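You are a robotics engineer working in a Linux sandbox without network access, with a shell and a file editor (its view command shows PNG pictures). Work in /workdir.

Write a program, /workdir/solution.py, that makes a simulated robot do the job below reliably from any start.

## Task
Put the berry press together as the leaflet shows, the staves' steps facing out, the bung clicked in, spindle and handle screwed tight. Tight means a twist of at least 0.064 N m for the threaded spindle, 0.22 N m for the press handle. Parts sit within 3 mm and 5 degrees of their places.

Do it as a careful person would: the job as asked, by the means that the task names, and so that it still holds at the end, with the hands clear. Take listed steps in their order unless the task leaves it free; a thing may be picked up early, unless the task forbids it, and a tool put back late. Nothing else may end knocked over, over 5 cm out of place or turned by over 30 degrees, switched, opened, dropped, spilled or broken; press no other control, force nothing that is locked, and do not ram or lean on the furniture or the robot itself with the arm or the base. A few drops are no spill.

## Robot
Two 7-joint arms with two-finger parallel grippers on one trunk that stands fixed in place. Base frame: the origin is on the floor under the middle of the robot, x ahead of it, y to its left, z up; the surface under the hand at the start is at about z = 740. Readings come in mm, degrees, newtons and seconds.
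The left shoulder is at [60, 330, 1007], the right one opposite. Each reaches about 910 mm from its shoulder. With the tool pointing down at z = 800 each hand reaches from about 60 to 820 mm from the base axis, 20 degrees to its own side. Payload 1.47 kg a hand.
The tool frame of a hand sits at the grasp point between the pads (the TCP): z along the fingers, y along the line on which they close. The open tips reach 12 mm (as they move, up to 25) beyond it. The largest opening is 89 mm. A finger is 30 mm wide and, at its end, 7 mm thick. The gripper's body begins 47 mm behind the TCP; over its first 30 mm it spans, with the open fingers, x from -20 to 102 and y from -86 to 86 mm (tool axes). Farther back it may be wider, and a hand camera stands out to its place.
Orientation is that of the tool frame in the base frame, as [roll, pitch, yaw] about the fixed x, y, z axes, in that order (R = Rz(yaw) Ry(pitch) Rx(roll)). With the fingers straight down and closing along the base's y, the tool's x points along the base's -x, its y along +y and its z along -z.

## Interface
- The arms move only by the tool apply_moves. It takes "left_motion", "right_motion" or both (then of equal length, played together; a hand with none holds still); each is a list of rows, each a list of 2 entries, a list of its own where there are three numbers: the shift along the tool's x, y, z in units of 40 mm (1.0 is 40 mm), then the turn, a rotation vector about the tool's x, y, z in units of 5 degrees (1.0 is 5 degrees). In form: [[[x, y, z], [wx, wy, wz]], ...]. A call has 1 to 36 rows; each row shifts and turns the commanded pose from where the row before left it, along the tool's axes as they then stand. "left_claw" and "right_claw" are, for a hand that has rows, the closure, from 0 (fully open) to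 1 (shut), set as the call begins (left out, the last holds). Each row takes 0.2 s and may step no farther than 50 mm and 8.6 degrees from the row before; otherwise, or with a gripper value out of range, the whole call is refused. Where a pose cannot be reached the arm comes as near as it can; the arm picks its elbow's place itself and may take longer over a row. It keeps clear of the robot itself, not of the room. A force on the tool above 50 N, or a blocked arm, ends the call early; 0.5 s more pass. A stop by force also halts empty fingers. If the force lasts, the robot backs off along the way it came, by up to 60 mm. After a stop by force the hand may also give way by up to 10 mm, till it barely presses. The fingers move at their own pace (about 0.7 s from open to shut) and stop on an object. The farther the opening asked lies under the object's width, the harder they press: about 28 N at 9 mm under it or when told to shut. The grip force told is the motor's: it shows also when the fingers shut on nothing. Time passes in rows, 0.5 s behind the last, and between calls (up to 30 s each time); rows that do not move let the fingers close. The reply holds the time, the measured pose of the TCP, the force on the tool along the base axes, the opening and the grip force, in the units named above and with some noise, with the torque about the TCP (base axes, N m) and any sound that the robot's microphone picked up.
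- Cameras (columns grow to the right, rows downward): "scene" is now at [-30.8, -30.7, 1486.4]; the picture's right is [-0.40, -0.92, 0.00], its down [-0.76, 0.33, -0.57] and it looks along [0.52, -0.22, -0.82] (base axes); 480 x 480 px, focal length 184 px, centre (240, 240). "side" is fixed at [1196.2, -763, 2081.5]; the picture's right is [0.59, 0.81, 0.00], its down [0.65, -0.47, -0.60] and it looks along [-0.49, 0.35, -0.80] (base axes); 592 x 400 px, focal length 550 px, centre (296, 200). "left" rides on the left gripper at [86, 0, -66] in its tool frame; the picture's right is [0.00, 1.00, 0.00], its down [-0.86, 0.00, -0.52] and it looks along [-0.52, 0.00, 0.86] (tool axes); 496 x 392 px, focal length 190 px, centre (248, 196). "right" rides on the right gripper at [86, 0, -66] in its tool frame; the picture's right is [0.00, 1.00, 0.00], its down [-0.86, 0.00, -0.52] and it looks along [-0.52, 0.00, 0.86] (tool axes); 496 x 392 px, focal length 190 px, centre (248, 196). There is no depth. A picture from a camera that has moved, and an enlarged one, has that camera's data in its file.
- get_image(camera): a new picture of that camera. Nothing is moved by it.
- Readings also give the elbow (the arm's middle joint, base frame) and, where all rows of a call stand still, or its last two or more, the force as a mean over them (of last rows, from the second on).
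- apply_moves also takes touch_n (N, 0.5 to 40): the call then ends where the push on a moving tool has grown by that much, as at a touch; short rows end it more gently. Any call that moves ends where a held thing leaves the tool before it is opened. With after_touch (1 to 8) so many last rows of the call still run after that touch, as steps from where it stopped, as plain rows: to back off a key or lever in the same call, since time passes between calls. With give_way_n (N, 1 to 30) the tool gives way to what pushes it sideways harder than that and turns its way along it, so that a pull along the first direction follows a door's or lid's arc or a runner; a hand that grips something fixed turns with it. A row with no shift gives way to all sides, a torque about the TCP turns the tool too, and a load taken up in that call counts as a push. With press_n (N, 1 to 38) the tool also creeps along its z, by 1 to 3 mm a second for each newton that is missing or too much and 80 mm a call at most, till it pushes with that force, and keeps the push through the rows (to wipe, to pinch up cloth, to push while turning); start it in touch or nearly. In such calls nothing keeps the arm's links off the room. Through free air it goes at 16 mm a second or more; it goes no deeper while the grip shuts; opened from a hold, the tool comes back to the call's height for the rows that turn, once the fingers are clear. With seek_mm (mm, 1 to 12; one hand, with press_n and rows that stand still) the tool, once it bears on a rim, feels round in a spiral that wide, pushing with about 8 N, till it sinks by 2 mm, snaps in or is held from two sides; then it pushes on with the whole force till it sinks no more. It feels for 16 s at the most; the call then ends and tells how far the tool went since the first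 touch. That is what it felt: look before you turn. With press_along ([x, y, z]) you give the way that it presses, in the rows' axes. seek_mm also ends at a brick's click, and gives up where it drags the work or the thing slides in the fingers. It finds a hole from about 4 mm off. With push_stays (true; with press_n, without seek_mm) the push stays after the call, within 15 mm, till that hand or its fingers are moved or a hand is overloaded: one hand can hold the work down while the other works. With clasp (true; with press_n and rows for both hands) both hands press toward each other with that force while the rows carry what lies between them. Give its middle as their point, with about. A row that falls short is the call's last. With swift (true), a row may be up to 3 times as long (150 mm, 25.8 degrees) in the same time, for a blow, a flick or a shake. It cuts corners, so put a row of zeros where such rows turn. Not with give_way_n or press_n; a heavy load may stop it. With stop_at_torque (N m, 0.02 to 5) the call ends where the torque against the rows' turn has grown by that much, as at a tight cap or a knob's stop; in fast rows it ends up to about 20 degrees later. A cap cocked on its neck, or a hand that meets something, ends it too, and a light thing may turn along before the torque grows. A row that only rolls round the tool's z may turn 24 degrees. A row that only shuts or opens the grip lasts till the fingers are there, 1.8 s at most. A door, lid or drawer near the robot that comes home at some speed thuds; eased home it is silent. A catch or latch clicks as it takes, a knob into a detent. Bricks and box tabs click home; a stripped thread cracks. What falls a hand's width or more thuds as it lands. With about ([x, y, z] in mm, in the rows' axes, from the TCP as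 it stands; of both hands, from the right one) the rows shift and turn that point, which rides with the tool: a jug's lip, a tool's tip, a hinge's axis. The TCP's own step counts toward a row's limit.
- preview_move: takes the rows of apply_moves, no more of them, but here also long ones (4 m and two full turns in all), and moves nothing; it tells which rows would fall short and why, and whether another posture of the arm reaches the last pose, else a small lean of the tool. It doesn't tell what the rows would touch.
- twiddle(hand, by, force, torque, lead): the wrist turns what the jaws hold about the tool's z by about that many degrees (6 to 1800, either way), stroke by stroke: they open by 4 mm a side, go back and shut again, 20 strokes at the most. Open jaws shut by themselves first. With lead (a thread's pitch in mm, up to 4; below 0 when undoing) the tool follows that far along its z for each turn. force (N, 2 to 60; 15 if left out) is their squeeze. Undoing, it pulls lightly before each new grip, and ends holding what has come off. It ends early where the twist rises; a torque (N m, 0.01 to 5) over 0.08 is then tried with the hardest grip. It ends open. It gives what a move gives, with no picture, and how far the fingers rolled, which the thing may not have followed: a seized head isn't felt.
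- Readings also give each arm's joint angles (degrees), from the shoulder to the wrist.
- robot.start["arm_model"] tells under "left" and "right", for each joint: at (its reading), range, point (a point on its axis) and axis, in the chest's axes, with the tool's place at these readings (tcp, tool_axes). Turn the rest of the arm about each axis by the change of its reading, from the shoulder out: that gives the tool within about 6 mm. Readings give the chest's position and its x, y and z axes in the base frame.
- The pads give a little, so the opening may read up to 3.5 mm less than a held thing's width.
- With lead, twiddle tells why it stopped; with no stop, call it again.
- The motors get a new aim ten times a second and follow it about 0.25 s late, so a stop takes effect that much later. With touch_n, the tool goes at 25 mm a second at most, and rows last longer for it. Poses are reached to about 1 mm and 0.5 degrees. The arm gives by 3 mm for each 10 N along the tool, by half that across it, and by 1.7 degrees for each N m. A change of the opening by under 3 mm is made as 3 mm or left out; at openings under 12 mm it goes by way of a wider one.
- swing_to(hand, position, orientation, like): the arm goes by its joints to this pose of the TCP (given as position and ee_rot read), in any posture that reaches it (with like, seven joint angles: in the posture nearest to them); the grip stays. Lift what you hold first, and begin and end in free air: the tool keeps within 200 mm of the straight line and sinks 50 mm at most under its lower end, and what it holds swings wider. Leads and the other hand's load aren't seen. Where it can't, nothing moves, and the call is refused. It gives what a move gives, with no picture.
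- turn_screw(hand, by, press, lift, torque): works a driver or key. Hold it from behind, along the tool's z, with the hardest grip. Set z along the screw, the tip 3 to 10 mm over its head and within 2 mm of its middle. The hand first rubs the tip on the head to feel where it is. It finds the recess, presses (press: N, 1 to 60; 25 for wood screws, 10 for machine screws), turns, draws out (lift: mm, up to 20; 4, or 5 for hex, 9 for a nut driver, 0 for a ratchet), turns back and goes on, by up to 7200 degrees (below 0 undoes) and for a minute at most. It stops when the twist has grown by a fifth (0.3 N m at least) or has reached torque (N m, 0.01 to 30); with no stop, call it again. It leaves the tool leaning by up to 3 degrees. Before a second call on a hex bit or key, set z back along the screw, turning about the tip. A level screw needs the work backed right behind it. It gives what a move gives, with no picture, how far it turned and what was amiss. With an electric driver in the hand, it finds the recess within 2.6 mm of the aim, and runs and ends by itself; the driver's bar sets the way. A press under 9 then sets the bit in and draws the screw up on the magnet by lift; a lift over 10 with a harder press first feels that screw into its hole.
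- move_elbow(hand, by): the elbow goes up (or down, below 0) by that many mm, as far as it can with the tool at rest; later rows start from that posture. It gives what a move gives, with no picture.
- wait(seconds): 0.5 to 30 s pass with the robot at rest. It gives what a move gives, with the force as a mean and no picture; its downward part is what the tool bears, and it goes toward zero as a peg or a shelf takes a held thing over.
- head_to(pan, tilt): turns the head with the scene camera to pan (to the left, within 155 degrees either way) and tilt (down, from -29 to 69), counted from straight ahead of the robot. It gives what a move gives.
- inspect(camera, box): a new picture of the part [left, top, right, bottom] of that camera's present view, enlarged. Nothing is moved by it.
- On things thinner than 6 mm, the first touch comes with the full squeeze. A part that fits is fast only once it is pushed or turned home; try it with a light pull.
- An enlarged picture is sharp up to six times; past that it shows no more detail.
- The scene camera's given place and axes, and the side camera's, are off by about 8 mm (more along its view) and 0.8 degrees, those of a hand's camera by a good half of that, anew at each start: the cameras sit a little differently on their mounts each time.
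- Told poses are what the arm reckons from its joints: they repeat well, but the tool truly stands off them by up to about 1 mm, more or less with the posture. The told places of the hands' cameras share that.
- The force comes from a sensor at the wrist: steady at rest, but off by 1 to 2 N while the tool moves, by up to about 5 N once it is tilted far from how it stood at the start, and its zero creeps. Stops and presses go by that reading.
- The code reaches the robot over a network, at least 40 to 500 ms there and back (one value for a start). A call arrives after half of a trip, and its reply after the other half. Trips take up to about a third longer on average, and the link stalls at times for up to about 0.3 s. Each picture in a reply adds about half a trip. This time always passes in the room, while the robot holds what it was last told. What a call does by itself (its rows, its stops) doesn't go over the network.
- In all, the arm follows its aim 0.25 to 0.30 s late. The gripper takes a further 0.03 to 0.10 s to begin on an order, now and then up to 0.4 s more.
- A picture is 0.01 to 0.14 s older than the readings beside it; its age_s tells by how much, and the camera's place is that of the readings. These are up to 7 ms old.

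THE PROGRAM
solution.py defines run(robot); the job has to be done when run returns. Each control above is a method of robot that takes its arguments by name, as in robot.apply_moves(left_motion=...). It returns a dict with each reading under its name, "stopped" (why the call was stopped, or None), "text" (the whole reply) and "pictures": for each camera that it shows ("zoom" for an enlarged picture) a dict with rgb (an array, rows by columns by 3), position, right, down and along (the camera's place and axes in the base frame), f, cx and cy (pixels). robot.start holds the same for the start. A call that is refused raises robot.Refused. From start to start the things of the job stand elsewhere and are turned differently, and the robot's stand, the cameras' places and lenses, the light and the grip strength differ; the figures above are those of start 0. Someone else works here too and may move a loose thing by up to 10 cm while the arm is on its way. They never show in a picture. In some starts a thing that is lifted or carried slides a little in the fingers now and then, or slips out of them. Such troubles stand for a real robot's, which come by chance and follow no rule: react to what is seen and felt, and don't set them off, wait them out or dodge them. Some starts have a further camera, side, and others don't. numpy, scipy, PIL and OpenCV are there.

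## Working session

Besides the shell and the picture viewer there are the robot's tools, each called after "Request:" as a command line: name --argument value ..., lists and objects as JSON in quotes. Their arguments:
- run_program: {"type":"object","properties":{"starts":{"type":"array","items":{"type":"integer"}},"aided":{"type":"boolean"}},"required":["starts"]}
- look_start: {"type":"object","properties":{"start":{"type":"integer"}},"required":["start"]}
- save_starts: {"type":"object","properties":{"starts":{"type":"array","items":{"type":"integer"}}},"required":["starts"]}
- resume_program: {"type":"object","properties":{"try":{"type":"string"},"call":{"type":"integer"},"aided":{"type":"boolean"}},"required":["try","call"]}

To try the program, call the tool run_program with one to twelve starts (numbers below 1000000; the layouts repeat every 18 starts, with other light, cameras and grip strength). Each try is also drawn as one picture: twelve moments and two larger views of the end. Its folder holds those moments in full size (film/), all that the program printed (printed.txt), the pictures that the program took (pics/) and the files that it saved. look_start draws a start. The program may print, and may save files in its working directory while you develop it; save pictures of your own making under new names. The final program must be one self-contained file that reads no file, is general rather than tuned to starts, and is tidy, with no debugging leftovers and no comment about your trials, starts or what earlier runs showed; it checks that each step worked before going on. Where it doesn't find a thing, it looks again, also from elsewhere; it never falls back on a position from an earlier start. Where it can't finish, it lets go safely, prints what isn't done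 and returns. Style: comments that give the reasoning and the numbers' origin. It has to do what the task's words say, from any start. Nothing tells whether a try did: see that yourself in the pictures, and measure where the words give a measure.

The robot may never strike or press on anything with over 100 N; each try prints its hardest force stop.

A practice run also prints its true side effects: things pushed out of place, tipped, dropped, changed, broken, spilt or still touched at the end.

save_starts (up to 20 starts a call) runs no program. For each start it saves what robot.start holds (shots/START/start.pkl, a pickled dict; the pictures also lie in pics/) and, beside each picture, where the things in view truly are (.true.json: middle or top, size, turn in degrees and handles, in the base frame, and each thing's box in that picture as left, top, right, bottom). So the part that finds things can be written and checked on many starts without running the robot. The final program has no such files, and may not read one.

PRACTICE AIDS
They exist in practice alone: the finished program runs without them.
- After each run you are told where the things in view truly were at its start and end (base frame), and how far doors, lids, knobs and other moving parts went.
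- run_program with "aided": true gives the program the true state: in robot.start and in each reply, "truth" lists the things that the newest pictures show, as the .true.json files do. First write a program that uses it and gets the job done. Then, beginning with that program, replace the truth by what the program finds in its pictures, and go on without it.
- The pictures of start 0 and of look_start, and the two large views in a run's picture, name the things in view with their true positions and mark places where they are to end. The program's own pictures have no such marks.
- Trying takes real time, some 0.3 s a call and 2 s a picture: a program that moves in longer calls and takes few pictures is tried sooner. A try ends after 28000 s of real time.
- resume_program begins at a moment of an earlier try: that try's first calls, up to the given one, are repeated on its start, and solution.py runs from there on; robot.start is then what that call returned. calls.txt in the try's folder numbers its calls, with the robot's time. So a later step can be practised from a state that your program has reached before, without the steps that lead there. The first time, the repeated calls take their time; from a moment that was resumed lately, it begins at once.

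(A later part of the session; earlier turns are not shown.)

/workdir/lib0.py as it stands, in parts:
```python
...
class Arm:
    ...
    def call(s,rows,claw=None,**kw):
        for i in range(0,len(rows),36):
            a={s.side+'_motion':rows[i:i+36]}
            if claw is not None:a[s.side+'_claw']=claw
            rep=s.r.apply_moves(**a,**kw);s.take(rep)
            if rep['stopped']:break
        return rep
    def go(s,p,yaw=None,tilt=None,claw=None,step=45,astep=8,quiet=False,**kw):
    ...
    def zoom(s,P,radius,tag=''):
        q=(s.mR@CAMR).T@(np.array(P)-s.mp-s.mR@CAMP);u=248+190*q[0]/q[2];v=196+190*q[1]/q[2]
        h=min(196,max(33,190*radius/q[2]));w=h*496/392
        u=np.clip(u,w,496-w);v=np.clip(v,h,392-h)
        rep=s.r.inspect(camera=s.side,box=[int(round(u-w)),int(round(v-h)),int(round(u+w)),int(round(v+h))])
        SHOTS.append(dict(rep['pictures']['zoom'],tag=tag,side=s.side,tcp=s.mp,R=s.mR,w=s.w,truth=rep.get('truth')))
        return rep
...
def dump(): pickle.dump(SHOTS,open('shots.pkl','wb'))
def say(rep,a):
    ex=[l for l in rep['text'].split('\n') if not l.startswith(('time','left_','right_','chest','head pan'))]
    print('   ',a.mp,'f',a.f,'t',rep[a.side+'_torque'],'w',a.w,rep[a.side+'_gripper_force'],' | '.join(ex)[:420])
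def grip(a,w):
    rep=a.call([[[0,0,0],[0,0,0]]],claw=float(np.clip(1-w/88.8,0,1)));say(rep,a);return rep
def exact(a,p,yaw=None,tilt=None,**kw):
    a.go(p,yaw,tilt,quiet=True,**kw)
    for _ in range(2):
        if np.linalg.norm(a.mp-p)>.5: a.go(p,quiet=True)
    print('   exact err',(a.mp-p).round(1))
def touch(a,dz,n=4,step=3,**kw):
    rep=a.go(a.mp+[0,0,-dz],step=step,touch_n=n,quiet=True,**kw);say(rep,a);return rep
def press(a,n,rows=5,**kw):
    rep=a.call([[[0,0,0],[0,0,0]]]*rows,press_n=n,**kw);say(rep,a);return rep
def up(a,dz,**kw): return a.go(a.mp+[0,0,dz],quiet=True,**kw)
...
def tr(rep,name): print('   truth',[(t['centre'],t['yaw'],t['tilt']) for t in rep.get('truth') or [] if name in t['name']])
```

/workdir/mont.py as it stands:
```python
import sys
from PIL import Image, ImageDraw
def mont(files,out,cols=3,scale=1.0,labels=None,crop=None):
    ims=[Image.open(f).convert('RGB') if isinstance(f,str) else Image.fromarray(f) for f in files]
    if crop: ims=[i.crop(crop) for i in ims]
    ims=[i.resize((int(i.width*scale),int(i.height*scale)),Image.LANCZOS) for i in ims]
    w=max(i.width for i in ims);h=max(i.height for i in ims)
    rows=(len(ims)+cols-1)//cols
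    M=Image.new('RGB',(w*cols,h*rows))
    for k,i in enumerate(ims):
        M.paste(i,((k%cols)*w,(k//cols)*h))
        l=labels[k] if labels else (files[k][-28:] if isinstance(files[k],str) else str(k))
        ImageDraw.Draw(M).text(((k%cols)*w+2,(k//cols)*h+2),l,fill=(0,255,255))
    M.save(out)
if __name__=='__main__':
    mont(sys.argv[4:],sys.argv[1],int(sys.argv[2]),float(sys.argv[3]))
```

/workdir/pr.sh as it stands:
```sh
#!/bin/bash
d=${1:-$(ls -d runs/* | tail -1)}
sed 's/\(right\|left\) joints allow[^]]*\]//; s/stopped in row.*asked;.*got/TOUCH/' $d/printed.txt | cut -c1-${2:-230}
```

View /workdir/m.png

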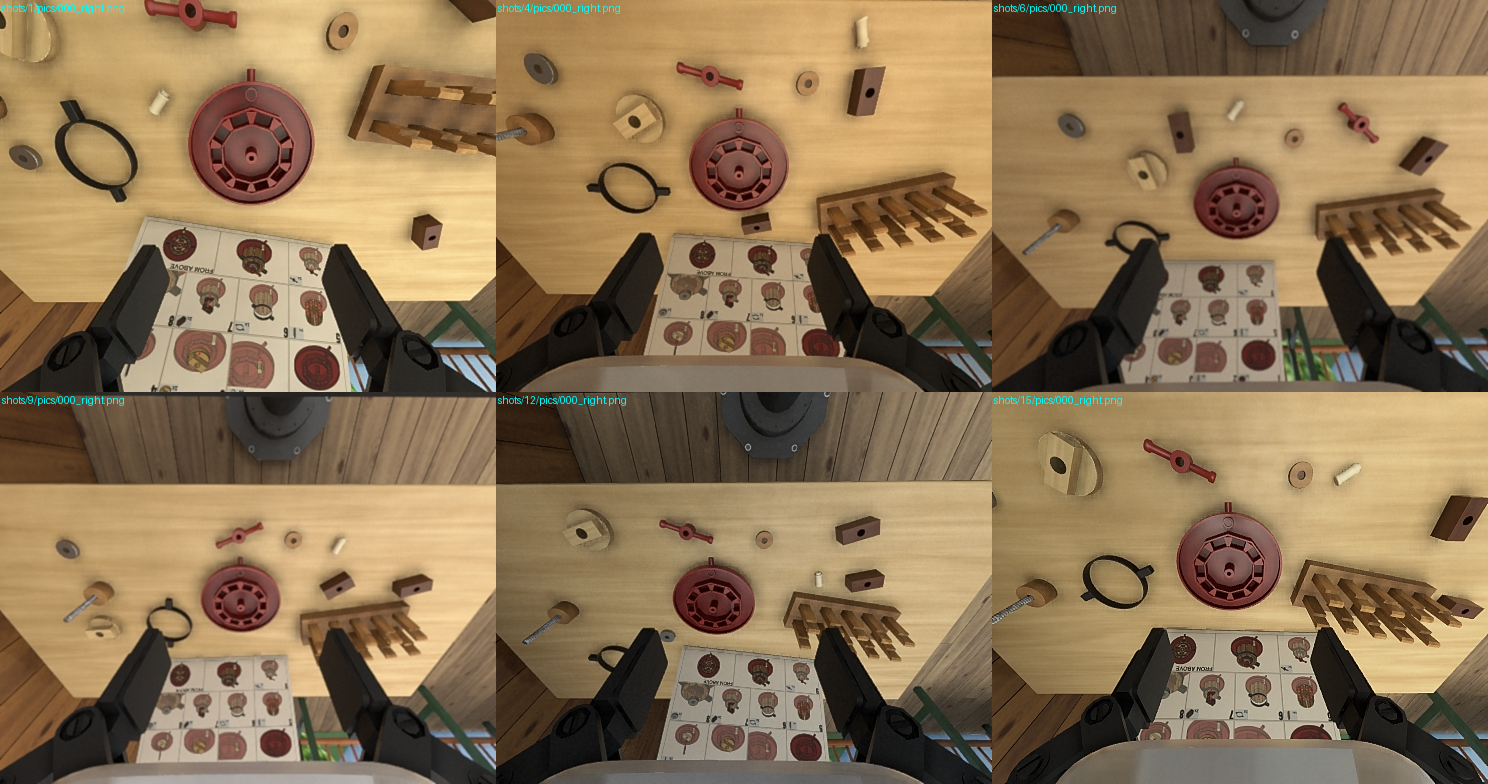

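```bash
cd /workdir && sed -n '/^B=/,$p' runs/011_start0/solution.py; sed -n '195,225p' runs/011_start0/calls.txt | cut -c1-200; sed -n '/^B=/,$p' runs/008_start0/solution.py; ./pr.sh runs/008_start0 200 | head -50
```

```text
B=np.array([454.7,-250.0,740]);BY=180.1
def run(robot):
    R=Arm(robot,'right');L=Arm(robot,'left')
    def wrap(y,p): return (y-R.az(p))%360+R.az(p)
    def elbow():
        if R.rep['right_elbow'][2]<1200: R.take(robot.move_elbow(hand='right',by=150));print('elbow',R.rep['right_elbow'])
    print('hoop')
    H=np.array([600.7,-512.9,740]);g=H-78*U(4.44)+(2+25.3)*Z
    up(R,30);R.go([g[0],g[1],980],184.44,claw=.62,quiet=True);elbow();exact(R,g);grip(R,0)
    off=R.mR.T@(H-R.mp);off[1]=0
    say(up(R,40,step=10),R);tr(R.zoom(R.mp+[40,0,-20],110,'hoop'),'hoop');up(R,200)
    p=B+99.5*Z-down(BY-90)@off
    R.go([p[0],p[1],1000],BY-90,quiet=True);exact(R,p+32*Z);tr(R.zoom(B+120*Z,100,'hoop'),'hoop')
    touch(R,40,5,2);print('err',R.mp-p);tr(R.zoom(B+120*Z,100,'hoop'),'hoop');grip(R,28);up(R,120)
    print('block')
    for i,(c,y,ty) in enumerate((([387.4,-16.3],-4.7,BY),)):
        yaw=wrap(y+180,c);R.go([c[0],c[1],980],yaw,claw=.45,quiet=True);elbow();exact(R,[c[0],c[1],740+34-7+25]);grip(R,0)
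        dz=R.mp[2]-740;up(R,200);R.go(B+(162+dz)*Z,ty,quiet=True);exact(R,B+(158+dz)*Z);tr(R.zoom(B+160*Z,50,'block'),'block')
        touch(R,110,5,3);print('bottom',R.mp[2]-740-dz);tr(R.zoom(B+100*Z,70,'block'),'block');grip(R,38);up(R,130);tr(R.zoom(B+100*Z,70,'block'),'block')
    R.go([400,-400,1000],quiet=True)
    L.go([600,149,950],147,claw=.45);exact(L,[669,149,792]);grip(L,0);up(L,200);L.go([390,0,990],180,quiet=True);L.go([390,0,800],quiet=True);touch(L,15,3,2);grip(L,50);up(L,200);L.go([380,300,1050],quiet=True)
    R.go([390,0,990],180,claw=.45,quiet=True);elbow();exact(R,[390,0,740+34-10+25]);grip(R,0);dz=R.mp[2]-740;up(R,200)
    R.go(B+(162+dz)*Z,BY-90,quiet=True);exact(R,B+(158+dz)*Z);touch(R,80,5,3);print('bottom',R.mp[2]-740-dz);grip(R,38);up(R,100);tr(R.zoom(B+100*Z,70,'block'),'block')
    print('washer')
    R.go([401,-401,980],90,claw=.3,quiet=True);exact(R,[401,-401,740+2+24]);grip(R,0);dz=R.mp[2]-740;up(R,200)
    R.go(B+(162+dz)*Z,180,quiet=True);exact(R,B+(158+dz)*Z);R.zoom(B+160*Z,40,'washer');touch(R,45,5,2);print('bottom',R.mp[2]-740-dz);grip(R,52);up(R,100);tr(R.zoom(B+100*Z,70,'washer'),'washer')
    print('handle')
    R.go([308.2,-610.7,980],85,claw=.5,quiet=True);elbow();exact(R,[308.2,-610.7,740+6+25]);grip(R,0);dz=R.mp[2]-740;say(up(R,200),R)
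    R.go(B+(165+dz)*Z,180,quiet=True);exact(R,B+(158+dz)*Z);R.zoom(B+160*Z,60,'handle');touch(R,25,4,1);print('bottom',R.mp[2]-740-dz);R.zoom(B+160*Z,60,'handle')
    dump()
195 479.0 s inspect
196 483.2 s apply_moves
197 484.3 s apply_moves
198 485.6 s apply_moves
199 486.5 s apply_moves
200 489.0 s apply_moves
201 490.8 s apply_moves
202 491.7 s apply_moves
203 492.6 s apply_moves
204 493.9 s apply_moves
205 495.6 s apply_moves
206 495.7 s inspect
207 497.5 s apply_moves
208 500.7 s apply_moves
209 502.0 s apply_moves
210 503.0 s apply_moves
211 503.9 s apply_moves
212 504.1 s inspect
213 506.6 s apply_moves
214 506.8 s inspect
215 508.0 s apply_moves
216 509.3 s apply_moves
217 512.2 s apply_moves
218 514.0 s apply_moves
219 514.9 s apply_moves
220 515.8 s apply_moves
221 516.9 s apply_moves
222 518.6 s apply_moves
223 520.7 s apply_moves
224 521.6 s apply_moves
225 521.8 s inspect
B=np.array([454.5,-250.1,740]);BY=180.1
def run(robot):
    L=Arm(robot,'left');R=Arm(robot,'right')
    L.go([380,300,1050],60)
    print('bung')
    c=np.array([334.6,-74.5,748.46]);h=U(110.9);phi=55
    R.go([340,-100,900],110.9,0,claw=.6)
    corner=c+h*10;corner[2]=741.5
    Rp=down(110.9,phi);p=corner-Rp@[-16,0,25.2]
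    R.go(p+60*Z,110.9,phi);exact(R,p);grip(R,0)
    sh=R.mR.T@(c-h*16-R.mp)
    up(R,100);R.zoom(R.mp+R.mR@[0,0,25],35,'held')
    seat=B+81.7*U(BY)+22*Z
    Rq=down(25,phi-90);q=seat-Rq@sh
    R.go(q+60*Z,25,phi-90);R.zoom(seat+30*Z,50,'held')
    exact(R,q+8*Z);R.zoom(seat+10*Z,35,'held')
    touch(R,12,3,1);R.zoom(seat+10*Z,35,'held')
    along=(R.mR.T@-Z).tolist()
    for n in (8,16,24,34):
        rep=press(R,n,press_along=along)
        if 'click' in rep['text']:break
    R.zoom(seat+10*Z,35,'held')
    grip(R,30);up(R,80);R.go([350,-300,900],95.5,0,claw=.4);R.zoom(seat+10*Z,35,'held')
    print('plate')
    R.go([308.4,-425.3,830],95.5,0);exact(R,[308.4,-425.3,740+19+25]);grip(R,0);say(up(R,100),R)
    R.go(B+[0,0,110],BY-90);exact(R,B+[0,0,55+44]);touch(R,45,5);tr(R.zoom(B+50*Z,60,'plate'),'plate');grip(R,42);up(R,130)
    print('spindle')
    R.go([384.1,-549,920],90,claw=.65);exact(R,[384.1,-549,857.8-25+25]);grip(R,0);say(up(R,50,step=10),R)
    R.go(B+[0,0,220],180);tr(R.zoom(R.mp-70*Z,60,'spindle'),'spindle')
    exact(R,B+[0,0,50+113+5]);touch(R,30,4,1);tr(R.zoom(B+60*Z,40,'spindle'),'spindle')
    dump()
l [ 380.  300. 1050.] 60 0 err [-0.4  0.1 -0.1] [0.  0.  0.1] f [ 0.3 -0.4  0. ] w 88.8 None [15, -31, -8, 132, -4, 79, -110]
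bung
r [ 340. -100.  900.] 111 0 err [-0.3  0.8  0.5] [-0.4  0.1 -0. ] f [0.  0.  0.4] w 36.0 None [-17, -26, 54, 143, 26, 56, 88]
r [326.9 -54.4 829.1] 111 55 err [ 1.3 -0.2  0.6] [ 0.3 -0.3 -0.1] f [ 0.1 -0.1 -0.6] w 36.0 None [-55, -53, 114, 117, 4, 74, 121]
   exact err [-0.2 -0.3  0. ]
    [326.6 -54.7 769.1] f [ 0.  -0.2 -0.5] t [-0.05, -0.02, 0.01] w 15.9 27.8 
r [ 353.9 -258.5  859.4] 25 -35 err [-2.5 22.8  1. ] [-5.2  8.9  9.6] f [ 0.6  0.  -0.5] w 15.9 None [-17, -46, 42, 173, 68, 37, 113]
   exact err [ 2.4 13.4 31.6]
    [ 358.2 -244.7  839.9] f [0.1 0.  0.1] t [0.03, 0.01, 0.02] w 15.9 27.9 right hand out of reach, approached as far as the arm can: row 1 (row 1: joint 4, 7 at its end (1 is at the shoulder); short
    [ 357.9 -245.1  822.2] f [ 0.3 -0.4  0. ] t [0.04, 0.04, 0.04] w 15.9 27.4 
    [ 361.6 -242.8  807.2] f [ 0.6  4.4 13.8] t [0.27, -0.13, 0.1] w 15.9 27.5 
    [ 366.  -242.3  804.8] f [ 4.7  6.6 22.5] t [0.38, -0.33, 0.1] w 15.9 28.0 
    [ 368.6 -240.   801.6] f [ 3.9 10.4 34.5] t [0.42, -0.54, 0.08] w 15.9 28.0 
    [ 363.4 -242.2  794.8] f [-0.1  2.4 15.9] t [0.93, -0.78, 0.04] w 33.2 2.3 
r [ 350. -300.  900.] 96 0 err [ 0.  -0.4 -0.1] [-0.   0.   0.1] f [ 0.2 -0.3 -0.3] w 53.6 None [59, -48, -50, 155, -38, 66, 122]
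plate
r [ 308.4 -425.3  830. ] 96 0 err [-0.2  0.7 -0.5] [ 0.2  0.  -0.1] f [ 0.1 -0.1  0. ] w 53.6 None [38, -55, -66, 163, -57, 63, 106]
   exact err [ 0.7  0.1 -0.8]
    [ 309.  -425.1  783.2] f [0.2 0.1 0.1] t [0.01, 0.0, 0.0] w 31.2 28.8 
    [ 308.6 -425.   883.3] f [ 0.2 -0.1 -0.7] t [0.02, 0.01, 0.01] w 31.2 28.4 
r [ 454.5 -250.1  850. ] 90 0 err [ 1.1 -0.4  0.1] [-0.1 -0.   0. ] f [ 0.2 -0.5 -0.8] w 31.2 None [96, -19, -84, 139, -27, 46, 121]
   exact err [-0.1  0.3  0.3]
    [ 454.5 -249.4  803.1] f [0.3 0.1 0.4] t [-0.02, -0.01, 0.01] w 31.2 27.5  | TOUCH
   truth [([455.0, -249.0, 777.0], -90.0, 0)]
    [ 454.5 -249.4  803.1] f [ 0.  -0.2  0.3] t [0.03, 0.0, 0.01] w 42.0 0.1 
spindle
r [ 384.1 -549.   920. ] 90 0 err [1.3 0.6 0.2] [-0.   0.1  0.1] f [ 0.2 -0.3 -0.2] w 31.2 None [50, -48, -71, 134, -47, 73, 94]
   exact err [ 1.   0.8 -0.6]
    [ 384.9 -548.5  857.4] f [ 0.1 -0.2  0. ] t [0.02, 0.03, 0.01] w 11.2 27.0 
    [ 384.7 -549.2  907.2] f [ 0.  -0.1 -1. ] t [0.01, 0.0, 0.01] w 11.2 27.7 
r [ 454.5 -250.1  960. ] 180 0 err [-0.2  0.   1.6] [ 0.2  0.1 -0. ] f [ 0.1 -0.3 -0.7] w 11.2 None [96, -47, -68, 128, -43, 78, 47]
   truth [([454.0, -249.0, 904.0], 14.0, 0)]
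   exact err [-0.6  0.5  0.3]
    [ 454.4 -249.8  902.1] f [ 0.   0.3 -0.4] t [0.05, 0.02, 0.03] w 11.2 28.2  | TOUCH
   truth [([455.0, -250.0, 845.0], 14.0, 0)]
```

```bash
cd /workdir && ./pr.sh runs/011_start0 250 | head -14; cat > main0.py <<'E'
B=np.array([454.5,-250.1,740]);BY=180.1
def run(robot):
    R=Arm(robot,'right')
    p0=R.mp.copy();print(p0,R.yaw)
    rep=R.zoom(B+120*Z,100,'hoop');tr(rep,'hoop');tr(rep,'stave')
    for dx,dy in((0,0),(0,-1.5),(0,1.5),(1.5,0),(-1.5,0),(0,-3),(0,3),(3,0),(-3,0)):
        exact(R,p0+[dx,dy,0])
        rep=R.go(R.mp+[0,0,-27],step=2,touch_n=2,quiet=True)
        print(dx,dy,(R.mp-p0).round(1),R.f,rep['right_torque'],rep['stopped'] and 'stop')
        tr(R.zoom(B+120*Z,100,'hoop'),'hoop')
        R.go([R.mp[0],R.mp[1],p0[2]],quiet=True,step=8)
    dump()
E
cat lib0.py main0.py > solution.py
```

```text
hoop
   exact err [-0.8  0.2  0.8]
    [ 522.3 -518.7  767. ] f [ 0.2  0.2 -0.2] t [-0.06, 0.15, 0.0] w 15.9 28.5 
    [ 521.6 -519.   807.1] f [ 0.2  0.3 -2. ] t [-0.08, 0.17, 0.01] w 15.9 27.8 
   truth [([601.0, -513.0, 789.0], 5.0, 0)]
   exact err [ 0.5 -0.9  0.8]
   truth [([455.0, -252.0, 881.0], -90.0, 0)]
    [ 454.7 -171.7  886.4] f [-0.6  0.5 -2.5] t [0.18, 0.09, -0.03] w 15.9 27.7  | TOUCH
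err [ 0.13737098 -0.40769132 20.17493315]
   truth [([455.0, -251.0, 869.0], -90.0, 0)]
    [ 455.  -171.7  886.7] f [ 0.2  0.3 -0.1] t [-0.06, 0.01, 0.0] w 27.6 0.0 
block
   exact err [-1.3  0.   0. ]
    [386.1 -16.3 792. ] f [ 0.3  0.2 -0.2] t [-0.03, 0.04, 0.01] w 30.0 28.4 
```

Request:
resume_program --try "011_start0" --call 211 --aided true

```text
start 0: the program ran to its end; ended at 557 s after 50 calls; force stops 0; side effects: berry hoop is still touched; picture: runs/013_start0/film.png
truly, at the start (base frame, mm): oak stave middle [495.0, 138.0, 798.0], turned 180.0 degrees; oak stave middle [495.0, 84.0, 798.0], turned 180.0 degrees; oak stave middle [495.0, 30.0, 798.0], turned 180.0 degrees; oak stave middle [495.0, -24.0, 798.0], turned 180.0 degrees; oak stave middle [495.0, -78.0, 798.0], turned 180.0 degrees; oak stave middle [545.0, 138.0, 798.0], turned 180.0 degrees; oak stave middle [545.0, 84.0, 798.0], turned 180.0 degrees; oak stave middle [545.0, 30.0, 798.0], turned 180.0 degrees; oak stave middle [545.0, -24.0, 798.0], turned 180.0 degrees; oak stave middle [545.0, -78.0, 798.0], turned 180.0 degrees; steel hoop middle [601.0, -513.0, 748.0], turned 4.0 degrees; pressing plate middle [309.0, -425.0, 757.0], turned -85.0 degrees; spacer block middle [388.0, -16.0, 757.0], turned -5.0 degrees; spacer block middle [669.0, 149.0, 757.0], turned 147.0 degrees; iron pressure washer middle [401.0, -401.0, 745.0], turned 76.0 degrees; threaded spindle middle [385.0, -549.0, 801.0], turned -76.0 degrees
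truly, at the end (base frame, mm): oak stave middle [424.0, -207.0, 812.0], turned 126.0 degrees; oak stave middle [487.0, -207.0, 812.0], turned 54.0 degrees; oak stave middle [506.0, -267.0, 812.0], turned -18.0 degrees; oak stave middle [455.0, -304.0, 812.0], turned -90.0 degrees; oak stave middle [404.0, -267.0, 812.0], turned -162.0 degrees; oak stave middle [404.0, -233.0, 812.0], turned 162.0 degrees; oak stave middle [455.0, -196.0, 812.0], turned 89.0 degrees; oak stave middle [506.0, -233.0, 812.0], turned 18.0 degrees; oak stave middle [486.0, -293.0, 812.0], turned -54.0 degrees; oak stave middle [423.0, -293.0, 812.0], turned -126.0 degrees; steel hoop middle [452.0, -252.0, 881.0], turned -90.0 degrees; pressing plate middle [455.0, -249.0, 777.0], turned -90.0 degrees; spacer block middle [388.0, -16.0, 757.0], turned -5.0 degrees; spacer block middle [669.0, 149.0, 757.0], turned 147.0 degrees; iron pressure washer middle [401.0, -401.0, 745.0], turned 76.0 degrees; threaded spindle middle [455.0, -250.0, 838.0], turned 22.0 degrees
[ 455.1 -171.9  899. ] 89.9
   truth [([455.0, -252.0, 881.0], -90.0, 0)]
   truth [([424.0, -207.0, 812.0], 126.0, 0), ([487.0, -207.0, 812.0], 54.0, 0), ([506.0, -267.0, 812.0], -18.0, 0), ([455.0, -304.0, 812.0], -90.0, 0), ([404.0, -267.0, 812.0], -162.0, 0), ([404.0, -233.0, 812.0], 162.0, 0), ([455.0, -196.0, 812.0], 90.0, 0), ([506.0, -234.0, 812.0], 18.0, 0), ([486.0, -293.0, 812.0], -54.0, 0), ([423.0, -293.0, 812.0], -126.0, 0)]
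   exact err [-0.1 -0.2 -0.2]
0 0 [ -0.6   0.5 -11.2] [ 0.2  0.3 -2.3] [0.1, 0.0, 0.01] stop
   truth [([455.0, -251.0, 870.0], -90.0, 0)]
   exact err [ 0.4  0.1 -0.2]
0 -1.5 [ -0.1  -1.2 -11.4] [-0.1  0.4 -2.3] [0.09, -0.02, 0.0] stop
   truth [([455.0, -252.0, 870.0], -90.0, 0)]
   exact err [-0.1 -0.2 -0.2]
0 1.5 [  0.2   1.1 -11.8] [ 0.2 -0.1 -2.5] [0.07, 0.08, -0.03] stop
   truth [([455.0, -250.0, 869.0], -90.0, 0)]
   exact err [ 0.1 -0.2 -0.3]
1.5 0 [  1.6   0.2 -11.8] [ 0.2  0.1 -2.2] [0.13, 0.05, 0.0] stop
   truth [([457.0, -251.0, 869.0], -90.0, 0)]
   exact err [0.1 0.3 0.5]
-1.5 0 [ -1.4   0.7 -12.7] [ 0.3  0.2 -2.4] [0.11, 0.02, 0.0] stop
   truth [([454.0, -251.0, 869.0], -90.0, 0)]
   exact err [ 0.1 -0.4 -0.2]
0 -3 [ 0.  -3.2 -7.3] [ 0.3  0.3 -1.9] [0.08, 0.04, 0.02] stop
   truth [([455.0, -255.0, 873.0], -90.0, 0)]
   exact err [-0.5  0.5 -0.4]
0 3 [  0.4   3.2 -10.5] [ 0.4  0.2 -2.1] [0.08, 0.06, 0.01] stop
   truth [([456.0, -248.0, 870.0], -90.0, 0)]
   exact err [0.7 0.2 0.4]
3 0 [  2.8  -0.3 -11.9] [ 0.3  0.1 -2.2] [0.08, 0.06, 0.0] stop
   truth [([458.0, -252.0, 869.0], -90.0, 0)]
   exact err [ 0.1 -0.4  0. ]
-3 0 [ -2.6  -0.5 -11.4] [ 0.8  0.2 -2.1] [0.1, 0.0, 0.05] stop
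   truth [([453.0, -252.0, 869.0], -90.0, 0)]
```

```bash
cd /workdir
cat > main0.py <<'E'
B=np.array([454.5,-250.1,740]);BY=180.1
def run(robot):
    R=Arm(robot,'right')
    p0=R.mp.copy();print(p0,R.yaw)
    exact(R,p0+[-.3,1.2,0])
    rep=R.go(R.mp+[0,0,-27],step=2,touch_n=2,quiet=True)
    for k in range(16):
        rep=R.call([[[0,0,2/40],[0,0,0]]]+[[[0,0,0],[0,0,0]]]*2)
        print(k,(R.mp-p0).round(1),R.f,rep['right_torque'],rep['stopped'],end='')
        tr(R.zoom(B+120*Z,100,'hoop'),'hoop')
        if R.f[2]>25:break
    dump()
E
cat lib0.py main0.py > solution.py
```

```text
(no output)
```

Request:
resume_program --try "011_start0" --call 211 --aided true

```text
start 0: the program ran to its end; ended at 532 s after 34 calls; force stops 0; side effects: berry hoop is still touched; picture: runs/014_start0/film.png
truly, at the start (base frame, mm): oak stave middle [495.0, 138.0, 798.0], turned 180.0 degrees; oak stave middle [495.0, 84.0, 798.0], turned 180.0 degrees; oak stave middle [495.0, 30.0, 798.0], turned 180.0 degrees; oak stave middle [495.0, -24.0, 798.0], turned 180.0 degrees; oak stave middle [495.0, -78.0, 798.0], turned 180.0 degrees; oak stave middle [545.0, 138.0, 798.0], turned 180.0 degrees; oak stave middle [545.0, 84.0, 798.0], turned 180.0 degrees; oak stave middle [545.0, 30.0, 798.0], turned 180.0 degrees; oak stave middle [545.0, -24.0, 798.0], turned 180.0 degrees; oak stave middle [545.0, -78.0, 798.0], turned 180.0 degrees; steel hoop middle [601.0, -513.0, 748.0], turned 4.0 degrees; pressing plate middle [309.0, -425.0, 757.0], turned -85.0 degrees; spacer block middle [388.0, -16.0, 757.0], turned -5.0 degrees; spacer block middle [669.0, 149.0, 757.0], turned 147.0 degrees; iron pressure washer middle [401.0, -401.0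, 745.0], turned 76.0 degrees; threaded spindle middle [385.0, -549.0, 801.0], turned -76.0 degrees
truly, at the end (base frame, mm): oak stave middle [424.0, -207.0, 812.0], turned 126.0 degrees; oak stave middle [487.0, -206.0, 812.0], turned 54.0 degrees; oak stave middle [506.0, -267.0, 812.0], turned -18.0 degrees; oak stave middle [456.0, -303.0, 814.0], turned -90.0 degrees; oak stave middle [405.0, -267.0, 813.0], turned -162.0 degrees; oak stave middle [404.0, -233.0, 812.0], turned 162.0 degrees; oak stave middle [456.0, -196.0, 812.0], turned 90.0 degrees; oak stave middle [506.0, -234.0, 812.0], turned 18.0 degrees; oak stave middle [486.0, -293.0, 813.0], turned -54.0 degrees; oak stave middle [424.0, -292.0, 813.0], turned -126.0 degrees; steel hoop middle [456.0, -248.0, 851.0], turned -90.0 degrees; pressing plate middle [455.0, -249.0, 777.0], turned -90.0 degrees; spacer block middle [388.0, -16.0, 757.0], turned -5.0 degrees; spacer block middle [669.0, 149.0, 757.0], turned 147.0 degrees; iron pressure washer middle [401.0, -401.0, 745.0], turned 76.0 degrees; threaded spindle middle [455.0, -250.0, 838.0], turned 22.0 degrees
[ 455.1 -171.9  899. ] 89.9
   exact err [-0.3  0.   0.4]
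0 [ -0.1   1.3 -12.3] [-0.3  0.6  1. ] [-0.14, 0.01, -0.03] None   truth [([455.0, -250.0, 869.0], -90.0, 0)]
1 [ -0.5   1.4 -13.5] [-1.1  0.1  2.8] [-0.21, 0.01, -0.08] None   truth [([455.0, -250.0, 868.0], -90.0, 1)]
2 [ -0.5   1.3 -15.6] [-1.9 -0.5  4. ] [-0.26, 0.06, -0.14] None   truth [([455.0, -250.0, 866.0], -90.0, 1)]
3 [ -0.6   1.1 -17.5] [-1.2 -0.4  3.6] [-0.24, 0.02, -0.06] None   truth [([455.0, -250.0, 864.0], -90.0, 1)]
4 [ -0.8   1.  -19.7] [-1.1 -0.2  3.4] [-0.21, -0.01, -0.03] None   truth [([455.0, -250.0, 862.0], -90.0, 1)]
5 [ -0.5   1.2 -21.9] [-1.1 -0.5  3.3] [-0.28, 0.0, -0.1] None   truth [([455.0, -250.0, 860.0], -90.0, 1)]
6 [ -0.5   1.1 -23.8] [-1.  -0.5  3.5] [-0.23, 0.04, -0.04] None   truth [([455.0, -250.0, 858.0], -90.0, 1)]
7 [ -0.3   1.1 -25.3] [-1.2  0.2  4.3] [-0.3, 0.06, -0.04] None   truth [([455.0, -250.0, 857.0], -90.0, 1)]
8 [ -0.5   2.2 -28. ] [-0.4  1.5  3.1] [-0.4, 0.01, -0.05] None   truth [([455.0, -249.0, 855.0], -90.0, 1)]
9 [ -0.6   1.9 -29.4] [0.2 1.4 2.5] [-0.39, 0.02, -0.03] None   truth [([455.0, -250.0, 854.0], -90.0, 1)]
10 [ -0.3   1.8 -32. ] [-0.4  0.8  2.5] [-0.45, 0.02, -0.07] None   truth [([455.0, -250.0, 852.0], -90.0, 2)]
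11 [ -0.2   1.9 -33.4] [-0.3  0.6  3.7] [-0.39, 0.09, -0.06] None   truth [([455.0, -249.0, 851.0], -90.0, 2)]
12 [  0.2   2.2 -33.5] [-1.5  0.5  7.4] [-0.38, 0.17, -0.06] None   truth [([456.0, -249.0, 851.0], -90.0, 2)]
13 [  0.5   2.3 -33.6] [-2.5  0.7 11.4] [-0.33, 0.24, -0.09] None   truth [([456.0, -249.0, 851.0], -90.0, 2)]
14 [  0.8   3.2 -33.8] [-3.1 -0.2 15.5] [-0.32, 0.27, -0.1] None   truth [([456.0, -248.0, 851.0], -90.0, 2)]
15 [  1.1   3.7 -34.1] [-4.   0.4 18.9] [-0.31, 0.28, -0.11] None   truth [([456.0, -248.0, 851.0], -90.0, 3)]
```

```bash
cd /workdir && cat > main0.py <<'E'
B=np.array([454.5,-250.1,740]);BY=180.1
def run(robot):
    R=Arm(robot,'right')
    p0=R.mp.copy();print(p0,R.yaw)
    exact(R,p0+[-.3,1.2,0])
    rep=R.go(R.mp+[0,0,-27],step=2,touch_n=2,quiet=True)
    press(R,8)
    rep=R.zoom(B+120*Z,100,'hoop');tr(rep,'hoop')
    grip(R,28);up(R,75);grip(R,0)
    rep=R.zoom(B+120*Z,100,'hoop');tr(rep,'hoop')
    for g in (-1,1,-1):
        R.go([B[0],B[1]+g*78,740+160+25],quiet=True)
        R.go([B[0],B[1]+g*78,740+130+25],quiet=True)
        touch(R,25,2,2);print('lug top',R.mp[2]-24.7-740)
        press(R,15);print('lug top',R.mp[2]-24.7-740)
        R.go([B[0],B[1]+g*78,740+160+25],quiet=True)
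        rep=R.zoom(B+120*Z,100,'hoop');tr(rep,'hoop')
    tr(rep,'stave')
    dump()
E
cat lib0.py main0.py > solution.py
```

```text
(no output)
```

Request:
resume_program --try "011_start0" --call 211 --aided true

```text
start 0: the program ran to its end; ended at 537 s after 26 calls; force stops 0; side effects: none; picture: runs/015_start0/film.png
truly, at the start (base frame, mm): oak stave middle [495.0, 138.0, 798.0], turned 180.0 degrees; oak stave middle [495.0, 84.0, 798.0], turned 180.0 degrees; oak stave middle [495.0, 30.0, 798.0], turned 180.0 degrees; oak stave middle [495.0, -24.0, 798.0], turned 180.0 degrees; oak stave middle [495.0, -78.0, 798.0], turned 180.0 degrees; oak stave middle [545.0, 138.0, 798.0], turned 180.0 degrees; oak stave middle [545.0, 84.0, 798.0], turned 180.0 degrees; oak stave middle [545.0, 30.0, 798.0], turned 180.0 degrees; oak stave middle [545.0, -24.0, 798.0], turned 180.0 degrees; oak stave middle [545.0, -78.0, 798.0], turned 180.0 degrees; steel hoop middle [601.0, -513.0, 748.0], turned 4.0 degrees; pressing plate middle [309.0, -425.0, 757.0], turned -85.0 degrees; spacer block middle [388.0, -16.0, 757.0], turned -5.0 degrees; spacer block middle [669.0, 149.0, 757.0], turned 147.0 degrees; iron pressure washer middle [401.0, -401.0, 745.0], turned 76.0 degrees; threaded spindle middle [385.0, -549.0, 801.0], turned -76.0 degrees
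truly, at the end (base frame, mm): oak stave middle [423.0, -207.0, 812.0], turned 126.0 degrees; oak stave middle [487.0, -207.0, 812.0], turned 54.0 degrees; oak stave middle [506.0, -267.0, 813.0], turned -18.0 degrees; oak stave middle [455.0, -302.0, 813.0], turned -90.0 degrees; oak stave middle [405.0, -267.0, 813.0], turned -162.0 degrees; oak stave middle [404.0, -233.0, 812.0], turned 162.0 degrees; oak stave middle [455.0, -197.0, 812.0], turned 90.0 degrees; oak stave middle [506.0, -233.0, 812.0], turned 18.0 degrees; oak stave middle [486.0, -292.0, 813.0], turned -54.0 degrees; oak stave middle [424.0, -292.0, 813.0], turned -126.0 degrees; steel hoop middle [455.0, -246.0, 849.0], turned -87.0 degrees; pressing plate middle [455.0, -249.0, 777.0], turned -90.0 degrees; spacer block middle [388.0, -16.0, 757.0], turned -5.0 degrees; spacer block middle [669.0, 149.0, 757.0], turned 147.0 degrees; iron pressure washer middle [401.0, -401.0, 745.0], turned 76.0 degrees; threaded spindle middle [455.0, -250.0, 838.0], turned 22.0 degrees
.5] f [-1.5 -0.9  2.5] t [-0.29, -0.04, -0.15] w 15.9 27.9 right joints allow a turn about the tool's z of: [60.0, -330.0]
   truth [([455.0, -250.0, 866.0], -90.0, 1)]
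    [ 454.7 -170.4  882.8] f [ 0.2  0.2 -0.1] t [-0.03, 0.01, 0.01] w 27.6 0.1 right joints allow a turn about the tool's z of: [60.0, -330.0]
    [ 454.4 -172.   955.7] f [ 0.2  0.3 -0.2] t [-0.06, 0.02, 0.0] w 0.0 22.7 right joints allow a turn about the tool's z of: [60.0, -330.0]
   truth [([453.0, -250.0, 865.0], -90.0, 1)]
    [ 455.2 -328.6  892.8] f [ 0.2  0.3 -0.2] t [-0.05, 0.02, 0.0] w 0.0 23.1 right joints allow a turn about the tool's z of: [80.0, -320.0] | stopped in row 4 (right hand): the force on the tool changed by as much as was asked; the commanded pose now lies on the row's line, as far along as the tool got
lug top 128.0999999999999
    [ 457.6 -328.5  879.9] f [-0.8 -1.7 13.8] t [0.11, 0.08, 0.03] w 0.0 22.3 right joints allow a turn about the tool's z of: [80.0, -320.0]
lug top 115.19999999999993
   truth [([453.0, -246.0, 850.0], -88.0, 1)]
    [ 454.2 -171.7  881. ] f [0.5 0.1 0.3] t [-0.09, 0.05, 0.01] w 0.0 21.9 right joints allow a turn about the tool's z of: [60.0, -330.0] | stopped in row 9 (right hand): the force on the tool changed by as much as was asked; the commanded pose now lies on the row's line, as far along as the tool got
lug top 116.29999999999995
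    [ 455.3 -170.2  880.7] f [-3.5 -0.9 15.1] t [-0.28, 0.15, -0.05] w 0.0 22.0 right joints allow a turn about the tool's z of: [60.0, -330.0]
lug top 116.0
   truth [([455.0, -245.0, 849.0], -87.0, 1)]
    [ 454.2 -328.2  881.5] f [ 0.3  0.3 -0.1] t [-0.06, 0.04, 0.01] w 0.0 22.9 right joints allow a turn about the tool's z of: [80.0, -320.0] | stopped in row 9 (right hand): the force on the tool changed by as much as was asked; the commanded pose now lies on the row's line, as far along as the tool got
lug top 116.79999999999995
    [ 456.1 -329.2  880.3] f [-4.2 -3.4 14.5] t [0.02, 0.18, 0.06] w 0.0 21.8 right joints allow a turn about the tool's z of: [80.0, -320.0]
lug top 115.59999999999991
   truth [([455.0, -246.0, 849.0], -87.0, 0)]
   truth [([423.0, -207.0, 812.0], 126.0, 0), ([487.0, -207.0, 812.0], 54.0, 0), ([506.0, -267.0, 813.0], -18.0, 0), ([455.0, -302.0, 813.0], -90.0, 2), ([405.0, -267.0, 813.0], -162.0, 1), ([404.0, -233.0, 812.0], 162.0, 0), ([455.0, -197.0, 812.0], 90.0, 0), ([506.0, -233.0, 812.0], 18.0, 0), ([486.0, -292.0, 813.0], -54.0, 1), ([424.0, -292.0, 813.0], -126.0, 2)]
```

```bash
cd /workdir && ls runs/015_start0/pics | head -30; python3 mont.py m.png 3 1.0 $(ls runs/015_start0/pics/*.png | tail -5) $(ls runs/014_start0/pics/*.png | tail -1); head -3 runs/015_start0/printed.txt | cut -c1-300
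```

```text
252_zoom.json
252_zoom.png
256_zoom.json
256_zoom.png
262_zoom.json
262_zoom.png
268_zoom.json
268_zoom.png
275_zoom.json
275_zoom.png
[ 455.1 -171.9  899. ] 89.9
   exact err [-0.3  0.   0.4]
    [ 454.8 -170.7  882.5] f [-1.5 -0.9  2.5] t [-0.29, -0.04, -0.15] w 15.9 27.9 right joints allow a turn about the tool's z of: [60.0, -330.0]
```

View /workdir/m.png

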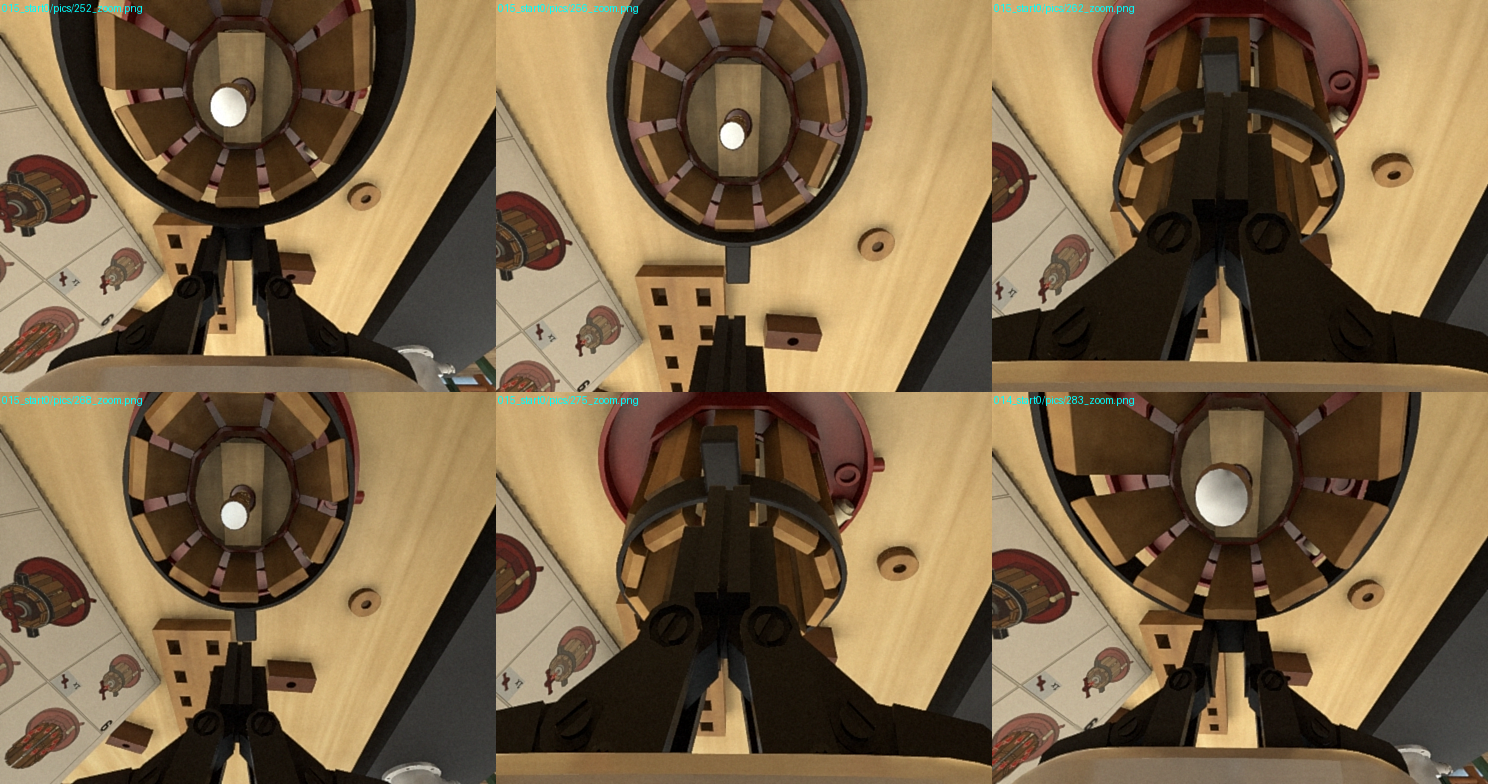

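```bash
cd /workdir
cat > main0.py <<'E'
B=np.array([454.5,-250.1,740]);BY=180.1
def run(robot):
    R=Arm(robot,'right')
    p0=R.mp.copy();print(p0,R.yaw)
    exact(R,p0+[-.3,1.2,0])
    x,y=p0[:2]+[-.3,1.2]
    for z in (880,872,866.5):
        rep=R.go([x,y,z],step=3,quiet=True);say(rep,R)
    rep=R.zoom(B+120*Z,100,'hoop');tr(rep,'hoop')
    grip(R,28);up(R,75)
    rep=R.zoom(B+120*Z,100,'hoop');tr(rep,'hoop');tr(rep,'stave')
    R.go([B[0],B[1]-78,740+160+25],quiet=True)
    exact(R,[B[0],B[1]-78,740+99.5+2+25.3+5]);grip(R,0)
    rep=R.zoom(B+120*Z,100,'hoop');tr(rep,'hoop')
    for k in range(6):
        rep=R.go([B[0],B[1]-78,R.mp[2]-1.8],step=3,quiet=True);say(rep,R)
        rep=R.zoom(B+120*Z,100,'hoop');tr(rep,'hoop')
        if R.f[2]>12:break
    grip(R,28);up(R,75)
    rep=R.zoom(B+120*Z,100,'hoop');tr(rep,'hoop');tr(rep,'stave')
    dump()
E
sed -i "s/ex=\[l for l in rep\['text'\].split('\\\\n') if not l.startswith(('time','left_','right_','chest','head pan'))\]/ex=[l for l in rep['text'].split('\\\\n') if not l.startswith(('time','left_','right_','chest','head pan','right joints','left joints'))]/" lib0.py; grep -n "ex=" lib0.py
cat lib0.py main0.py > solution.py
```

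```text
55:    ex=[l for l in rep['text'].split('\n') if not l.startswith(('time','left_','right_','chest','head pan','right joints','left joints'))]
```

Request:
resume_program --try "011_start0" --call 211 --aided true

```text
start 0: the program ran to its end; ended at 529 s after 29 calls; force stops 0; side effects: none; picture: runs/016_start0/film.png
truly, at the start (base frame, mm): oak stave middle [495.0, 138.0, 798.0], turned 180.0 degrees; oak stave middle [495.0, 84.0, 798.0], turned 180.0 degrees; oak stave middle [495.0, 30.0, 798.0], turned 180.0 degrees; oak stave middle [495.0, -24.0, 798.0], turned 180.0 degrees; oak stave middle [495.0, -78.0, 798.0], turned 180.0 degrees; oak stave middle [545.0, 138.0, 798.0], turned 180.0 degrees; oak stave middle [545.0, 84.0, 798.0], turned 180.0 degrees; oak stave middle [545.0, 30.0, 798.0], turned 180.0 degrees; oak stave middle [545.0, -24.0, 798.0], turned 180.0 degrees; oak stave middle [545.0, -78.0, 798.0], turned 180.0 degrees; steel hoop middle [601.0, -513.0, 748.0], turned 4.0 degrees; pressing plate middle [309.0, -425.0, 757.0], turned -85.0 degrees; spacer block middle [388.0, -16.0, 757.0], turned -5.0 degrees; spacer block middle [669.0, 149.0, 757.0], turned 147.0 degrees; iron pressure washer middle [401.0, -401.0, 745.0], turned 76.0 degrees; threaded spindle middle [385.0, -549.0, 801.0], turned -76.0 degrees
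truly, at the end (base frame, mm): oak stave middle [423.0, -207.0, 812.0], turned 126.0 degrees; oak stave middle [487.0, -207.0, 812.0], turned 54.0 degrees; oak stave middle [506.0, -266.0, 812.0], turned -18.0 degrees; oak stave middle [455.0, -304.0, 812.0], turned -90.0 degrees; oak stave middle [404.0, -267.0, 812.0], turned -162.0 degrees; oak stave middle [404.0, -233.0, 812.0], turned 162.0 degrees; oak stave middle [455.0, -196.0, 812.0], turned 90.0 degrees; oak stave middle [506.0, -234.0, 812.0], turned 18.0 degrees; oak stave middle [486.0, -293.0, 812.0], turned -54.0 degrees; oak stave middle [423.0, -293.0, 812.0], turned -126.0 degrees; steel hoop middle [455.0, -250.0, 849.0], turned -90.0 degrees; pressing plate middle [455.0, -249.0, 777.0], turned -90.0 degrees; spacer block middle [388.0, -16.0, 757.0], turned -5.0 degrees; spacer block middle [669.0, 149.0, 757.0], turned 147.0 degrees; iron pressure washer middle [401.0, -401.0, 745.0], turned 76.0 degrees; threaded spindle middle [455.0, -250.0, 838.0], turned 22.0 degrees
[ 455.1 -171.9  899. ] 89.9
   exact err [-0.3  0.   0.4]
    [ 454.8 -170.5  881.6] f [-2.5 -0.1  3.9] t [-0.42, 0.06, -0.18] w 15.9 27.7 
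    [ 455.3 -170.1  871.6] f [-0.8  1.1  3. ] t [-0.32, 0.0, -0.07] w 15.9 27.6 
    [ 454.6 -170.8  866.5] f [-0.8  0.6  2.8] t [-0.35, -0.02, -0.1] w 15.9 27.8 
   truth [([455.0, -250.0, 851.0], -90.0, 2)]
    [ 454.4 -171.   866.8] f [ 0.4  0.3 -0.1] t [-0.05, 0.05, 0.01] w 27.6 0.1 
   truth [([453.0, -250.0, 850.0], -91.0, 2)]
   truth [([424.0, -207.0, 812.0], 126.0, 0), ([487.0, -207.0, 813.0], 54.0, 0), ([505.0, -267.0, 813.0], -19.0, 2), ([455.0, -304.0, 812.0], -90.0, 0), ([404.0, -267.0, 812.0], -162.0, 0), ([404.0, -233.0, 812.0], 162.0, 0), ([455.0, -196.0, 812.0], 90.0, 0), ([506.0, -234.0, 813.0], 18.0, 1), ([486.0, -293.0, 813.0], -54.0, 0), ([423.0, -293.0, 812.0], -126.0, 0)]
   exact err [-0.1 -0.1  0.4]
    [ 454.5 -328.2  872.2] f [-0.3  0.1  0.1] t [-0.08, 0.0, 0.02] w 15.9 27.9 
   truth [([454.0, -250.0, 850.0], -90.0, 2)]
    [ 455.5 -328.3  871.1] f [0.4 0.5 1.5] t [-0.13, -0.05, -0.01] w 15.9 27.4 
   truth [([456.0, -250.0, 850.0], -90.0, 1)]
    [ 454.4 -328.3  870.1] f [0.2 0.6 4. ] t [0.19, 0.02, 0.0] w 15.9 28.2 
   truth [([455.0, -249.0, 849.0], -90.0, 1)]
    [ 455.2 -327.4  868.8] f [0.2 0.2 4.9] t [0.3, 0.03, -0.03] w 15.9 28.0 
   truth [([455.0, -249.0, 849.0], -90.0, 0)]
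    [ 454.6 -328.   868.2] f [0.6 1.6 6.3] t [0.33, 0.09, -0.02] w 15.9 27.3 
   truth [([455.0, -250.0, 849.0], -90.0, 0)]
    [ 454.7 -327.9  868.1] f [-1.7  0.7 10.4] t [0.2, 0.12, 0.14] w 15.9 28.4 
   truth [([455.0, -250.0, 849.0], -90.0, 0)]
    [ 454.8 -328.2  868. ] f [-1.8  0.2 12.8] t [0.12, 0.12, 0.08] w 15.9 27.7 
   truth [([455.0, -250.0, 849.0], -90.0, 0)]
    [ 454.7 -328.2  868. ] f [ 0.2  0.3 -0.1] t [-0.06, 0.02, 0.01] w 27.6 0.2 
   truth [([455.0, -250.0, 849.0], -90.0, 0)]
   truth [([423.0, -207.0, 812.0], 126.0, 0), ([487.0, -207.0, 812.0], 54.0, 0), ([506.0, -266.0, 812.0], -18.0, 0), ([455.0, -304.0, 812.0], -90.0, 0), ([404.0, -267.0, 812.0], -162.0, 0), ([404.0, -233.0, 812.0], 162.0, 0), ([455.0, -196.0, 812.0], 90.0, 0), ([506.0, -234.0, 812.0], 18.0, 0), ([486.0, -293.0, 812.0], -54.0, 0), ([423.0, -293.0, 812.0], -126.0, 0)]
```

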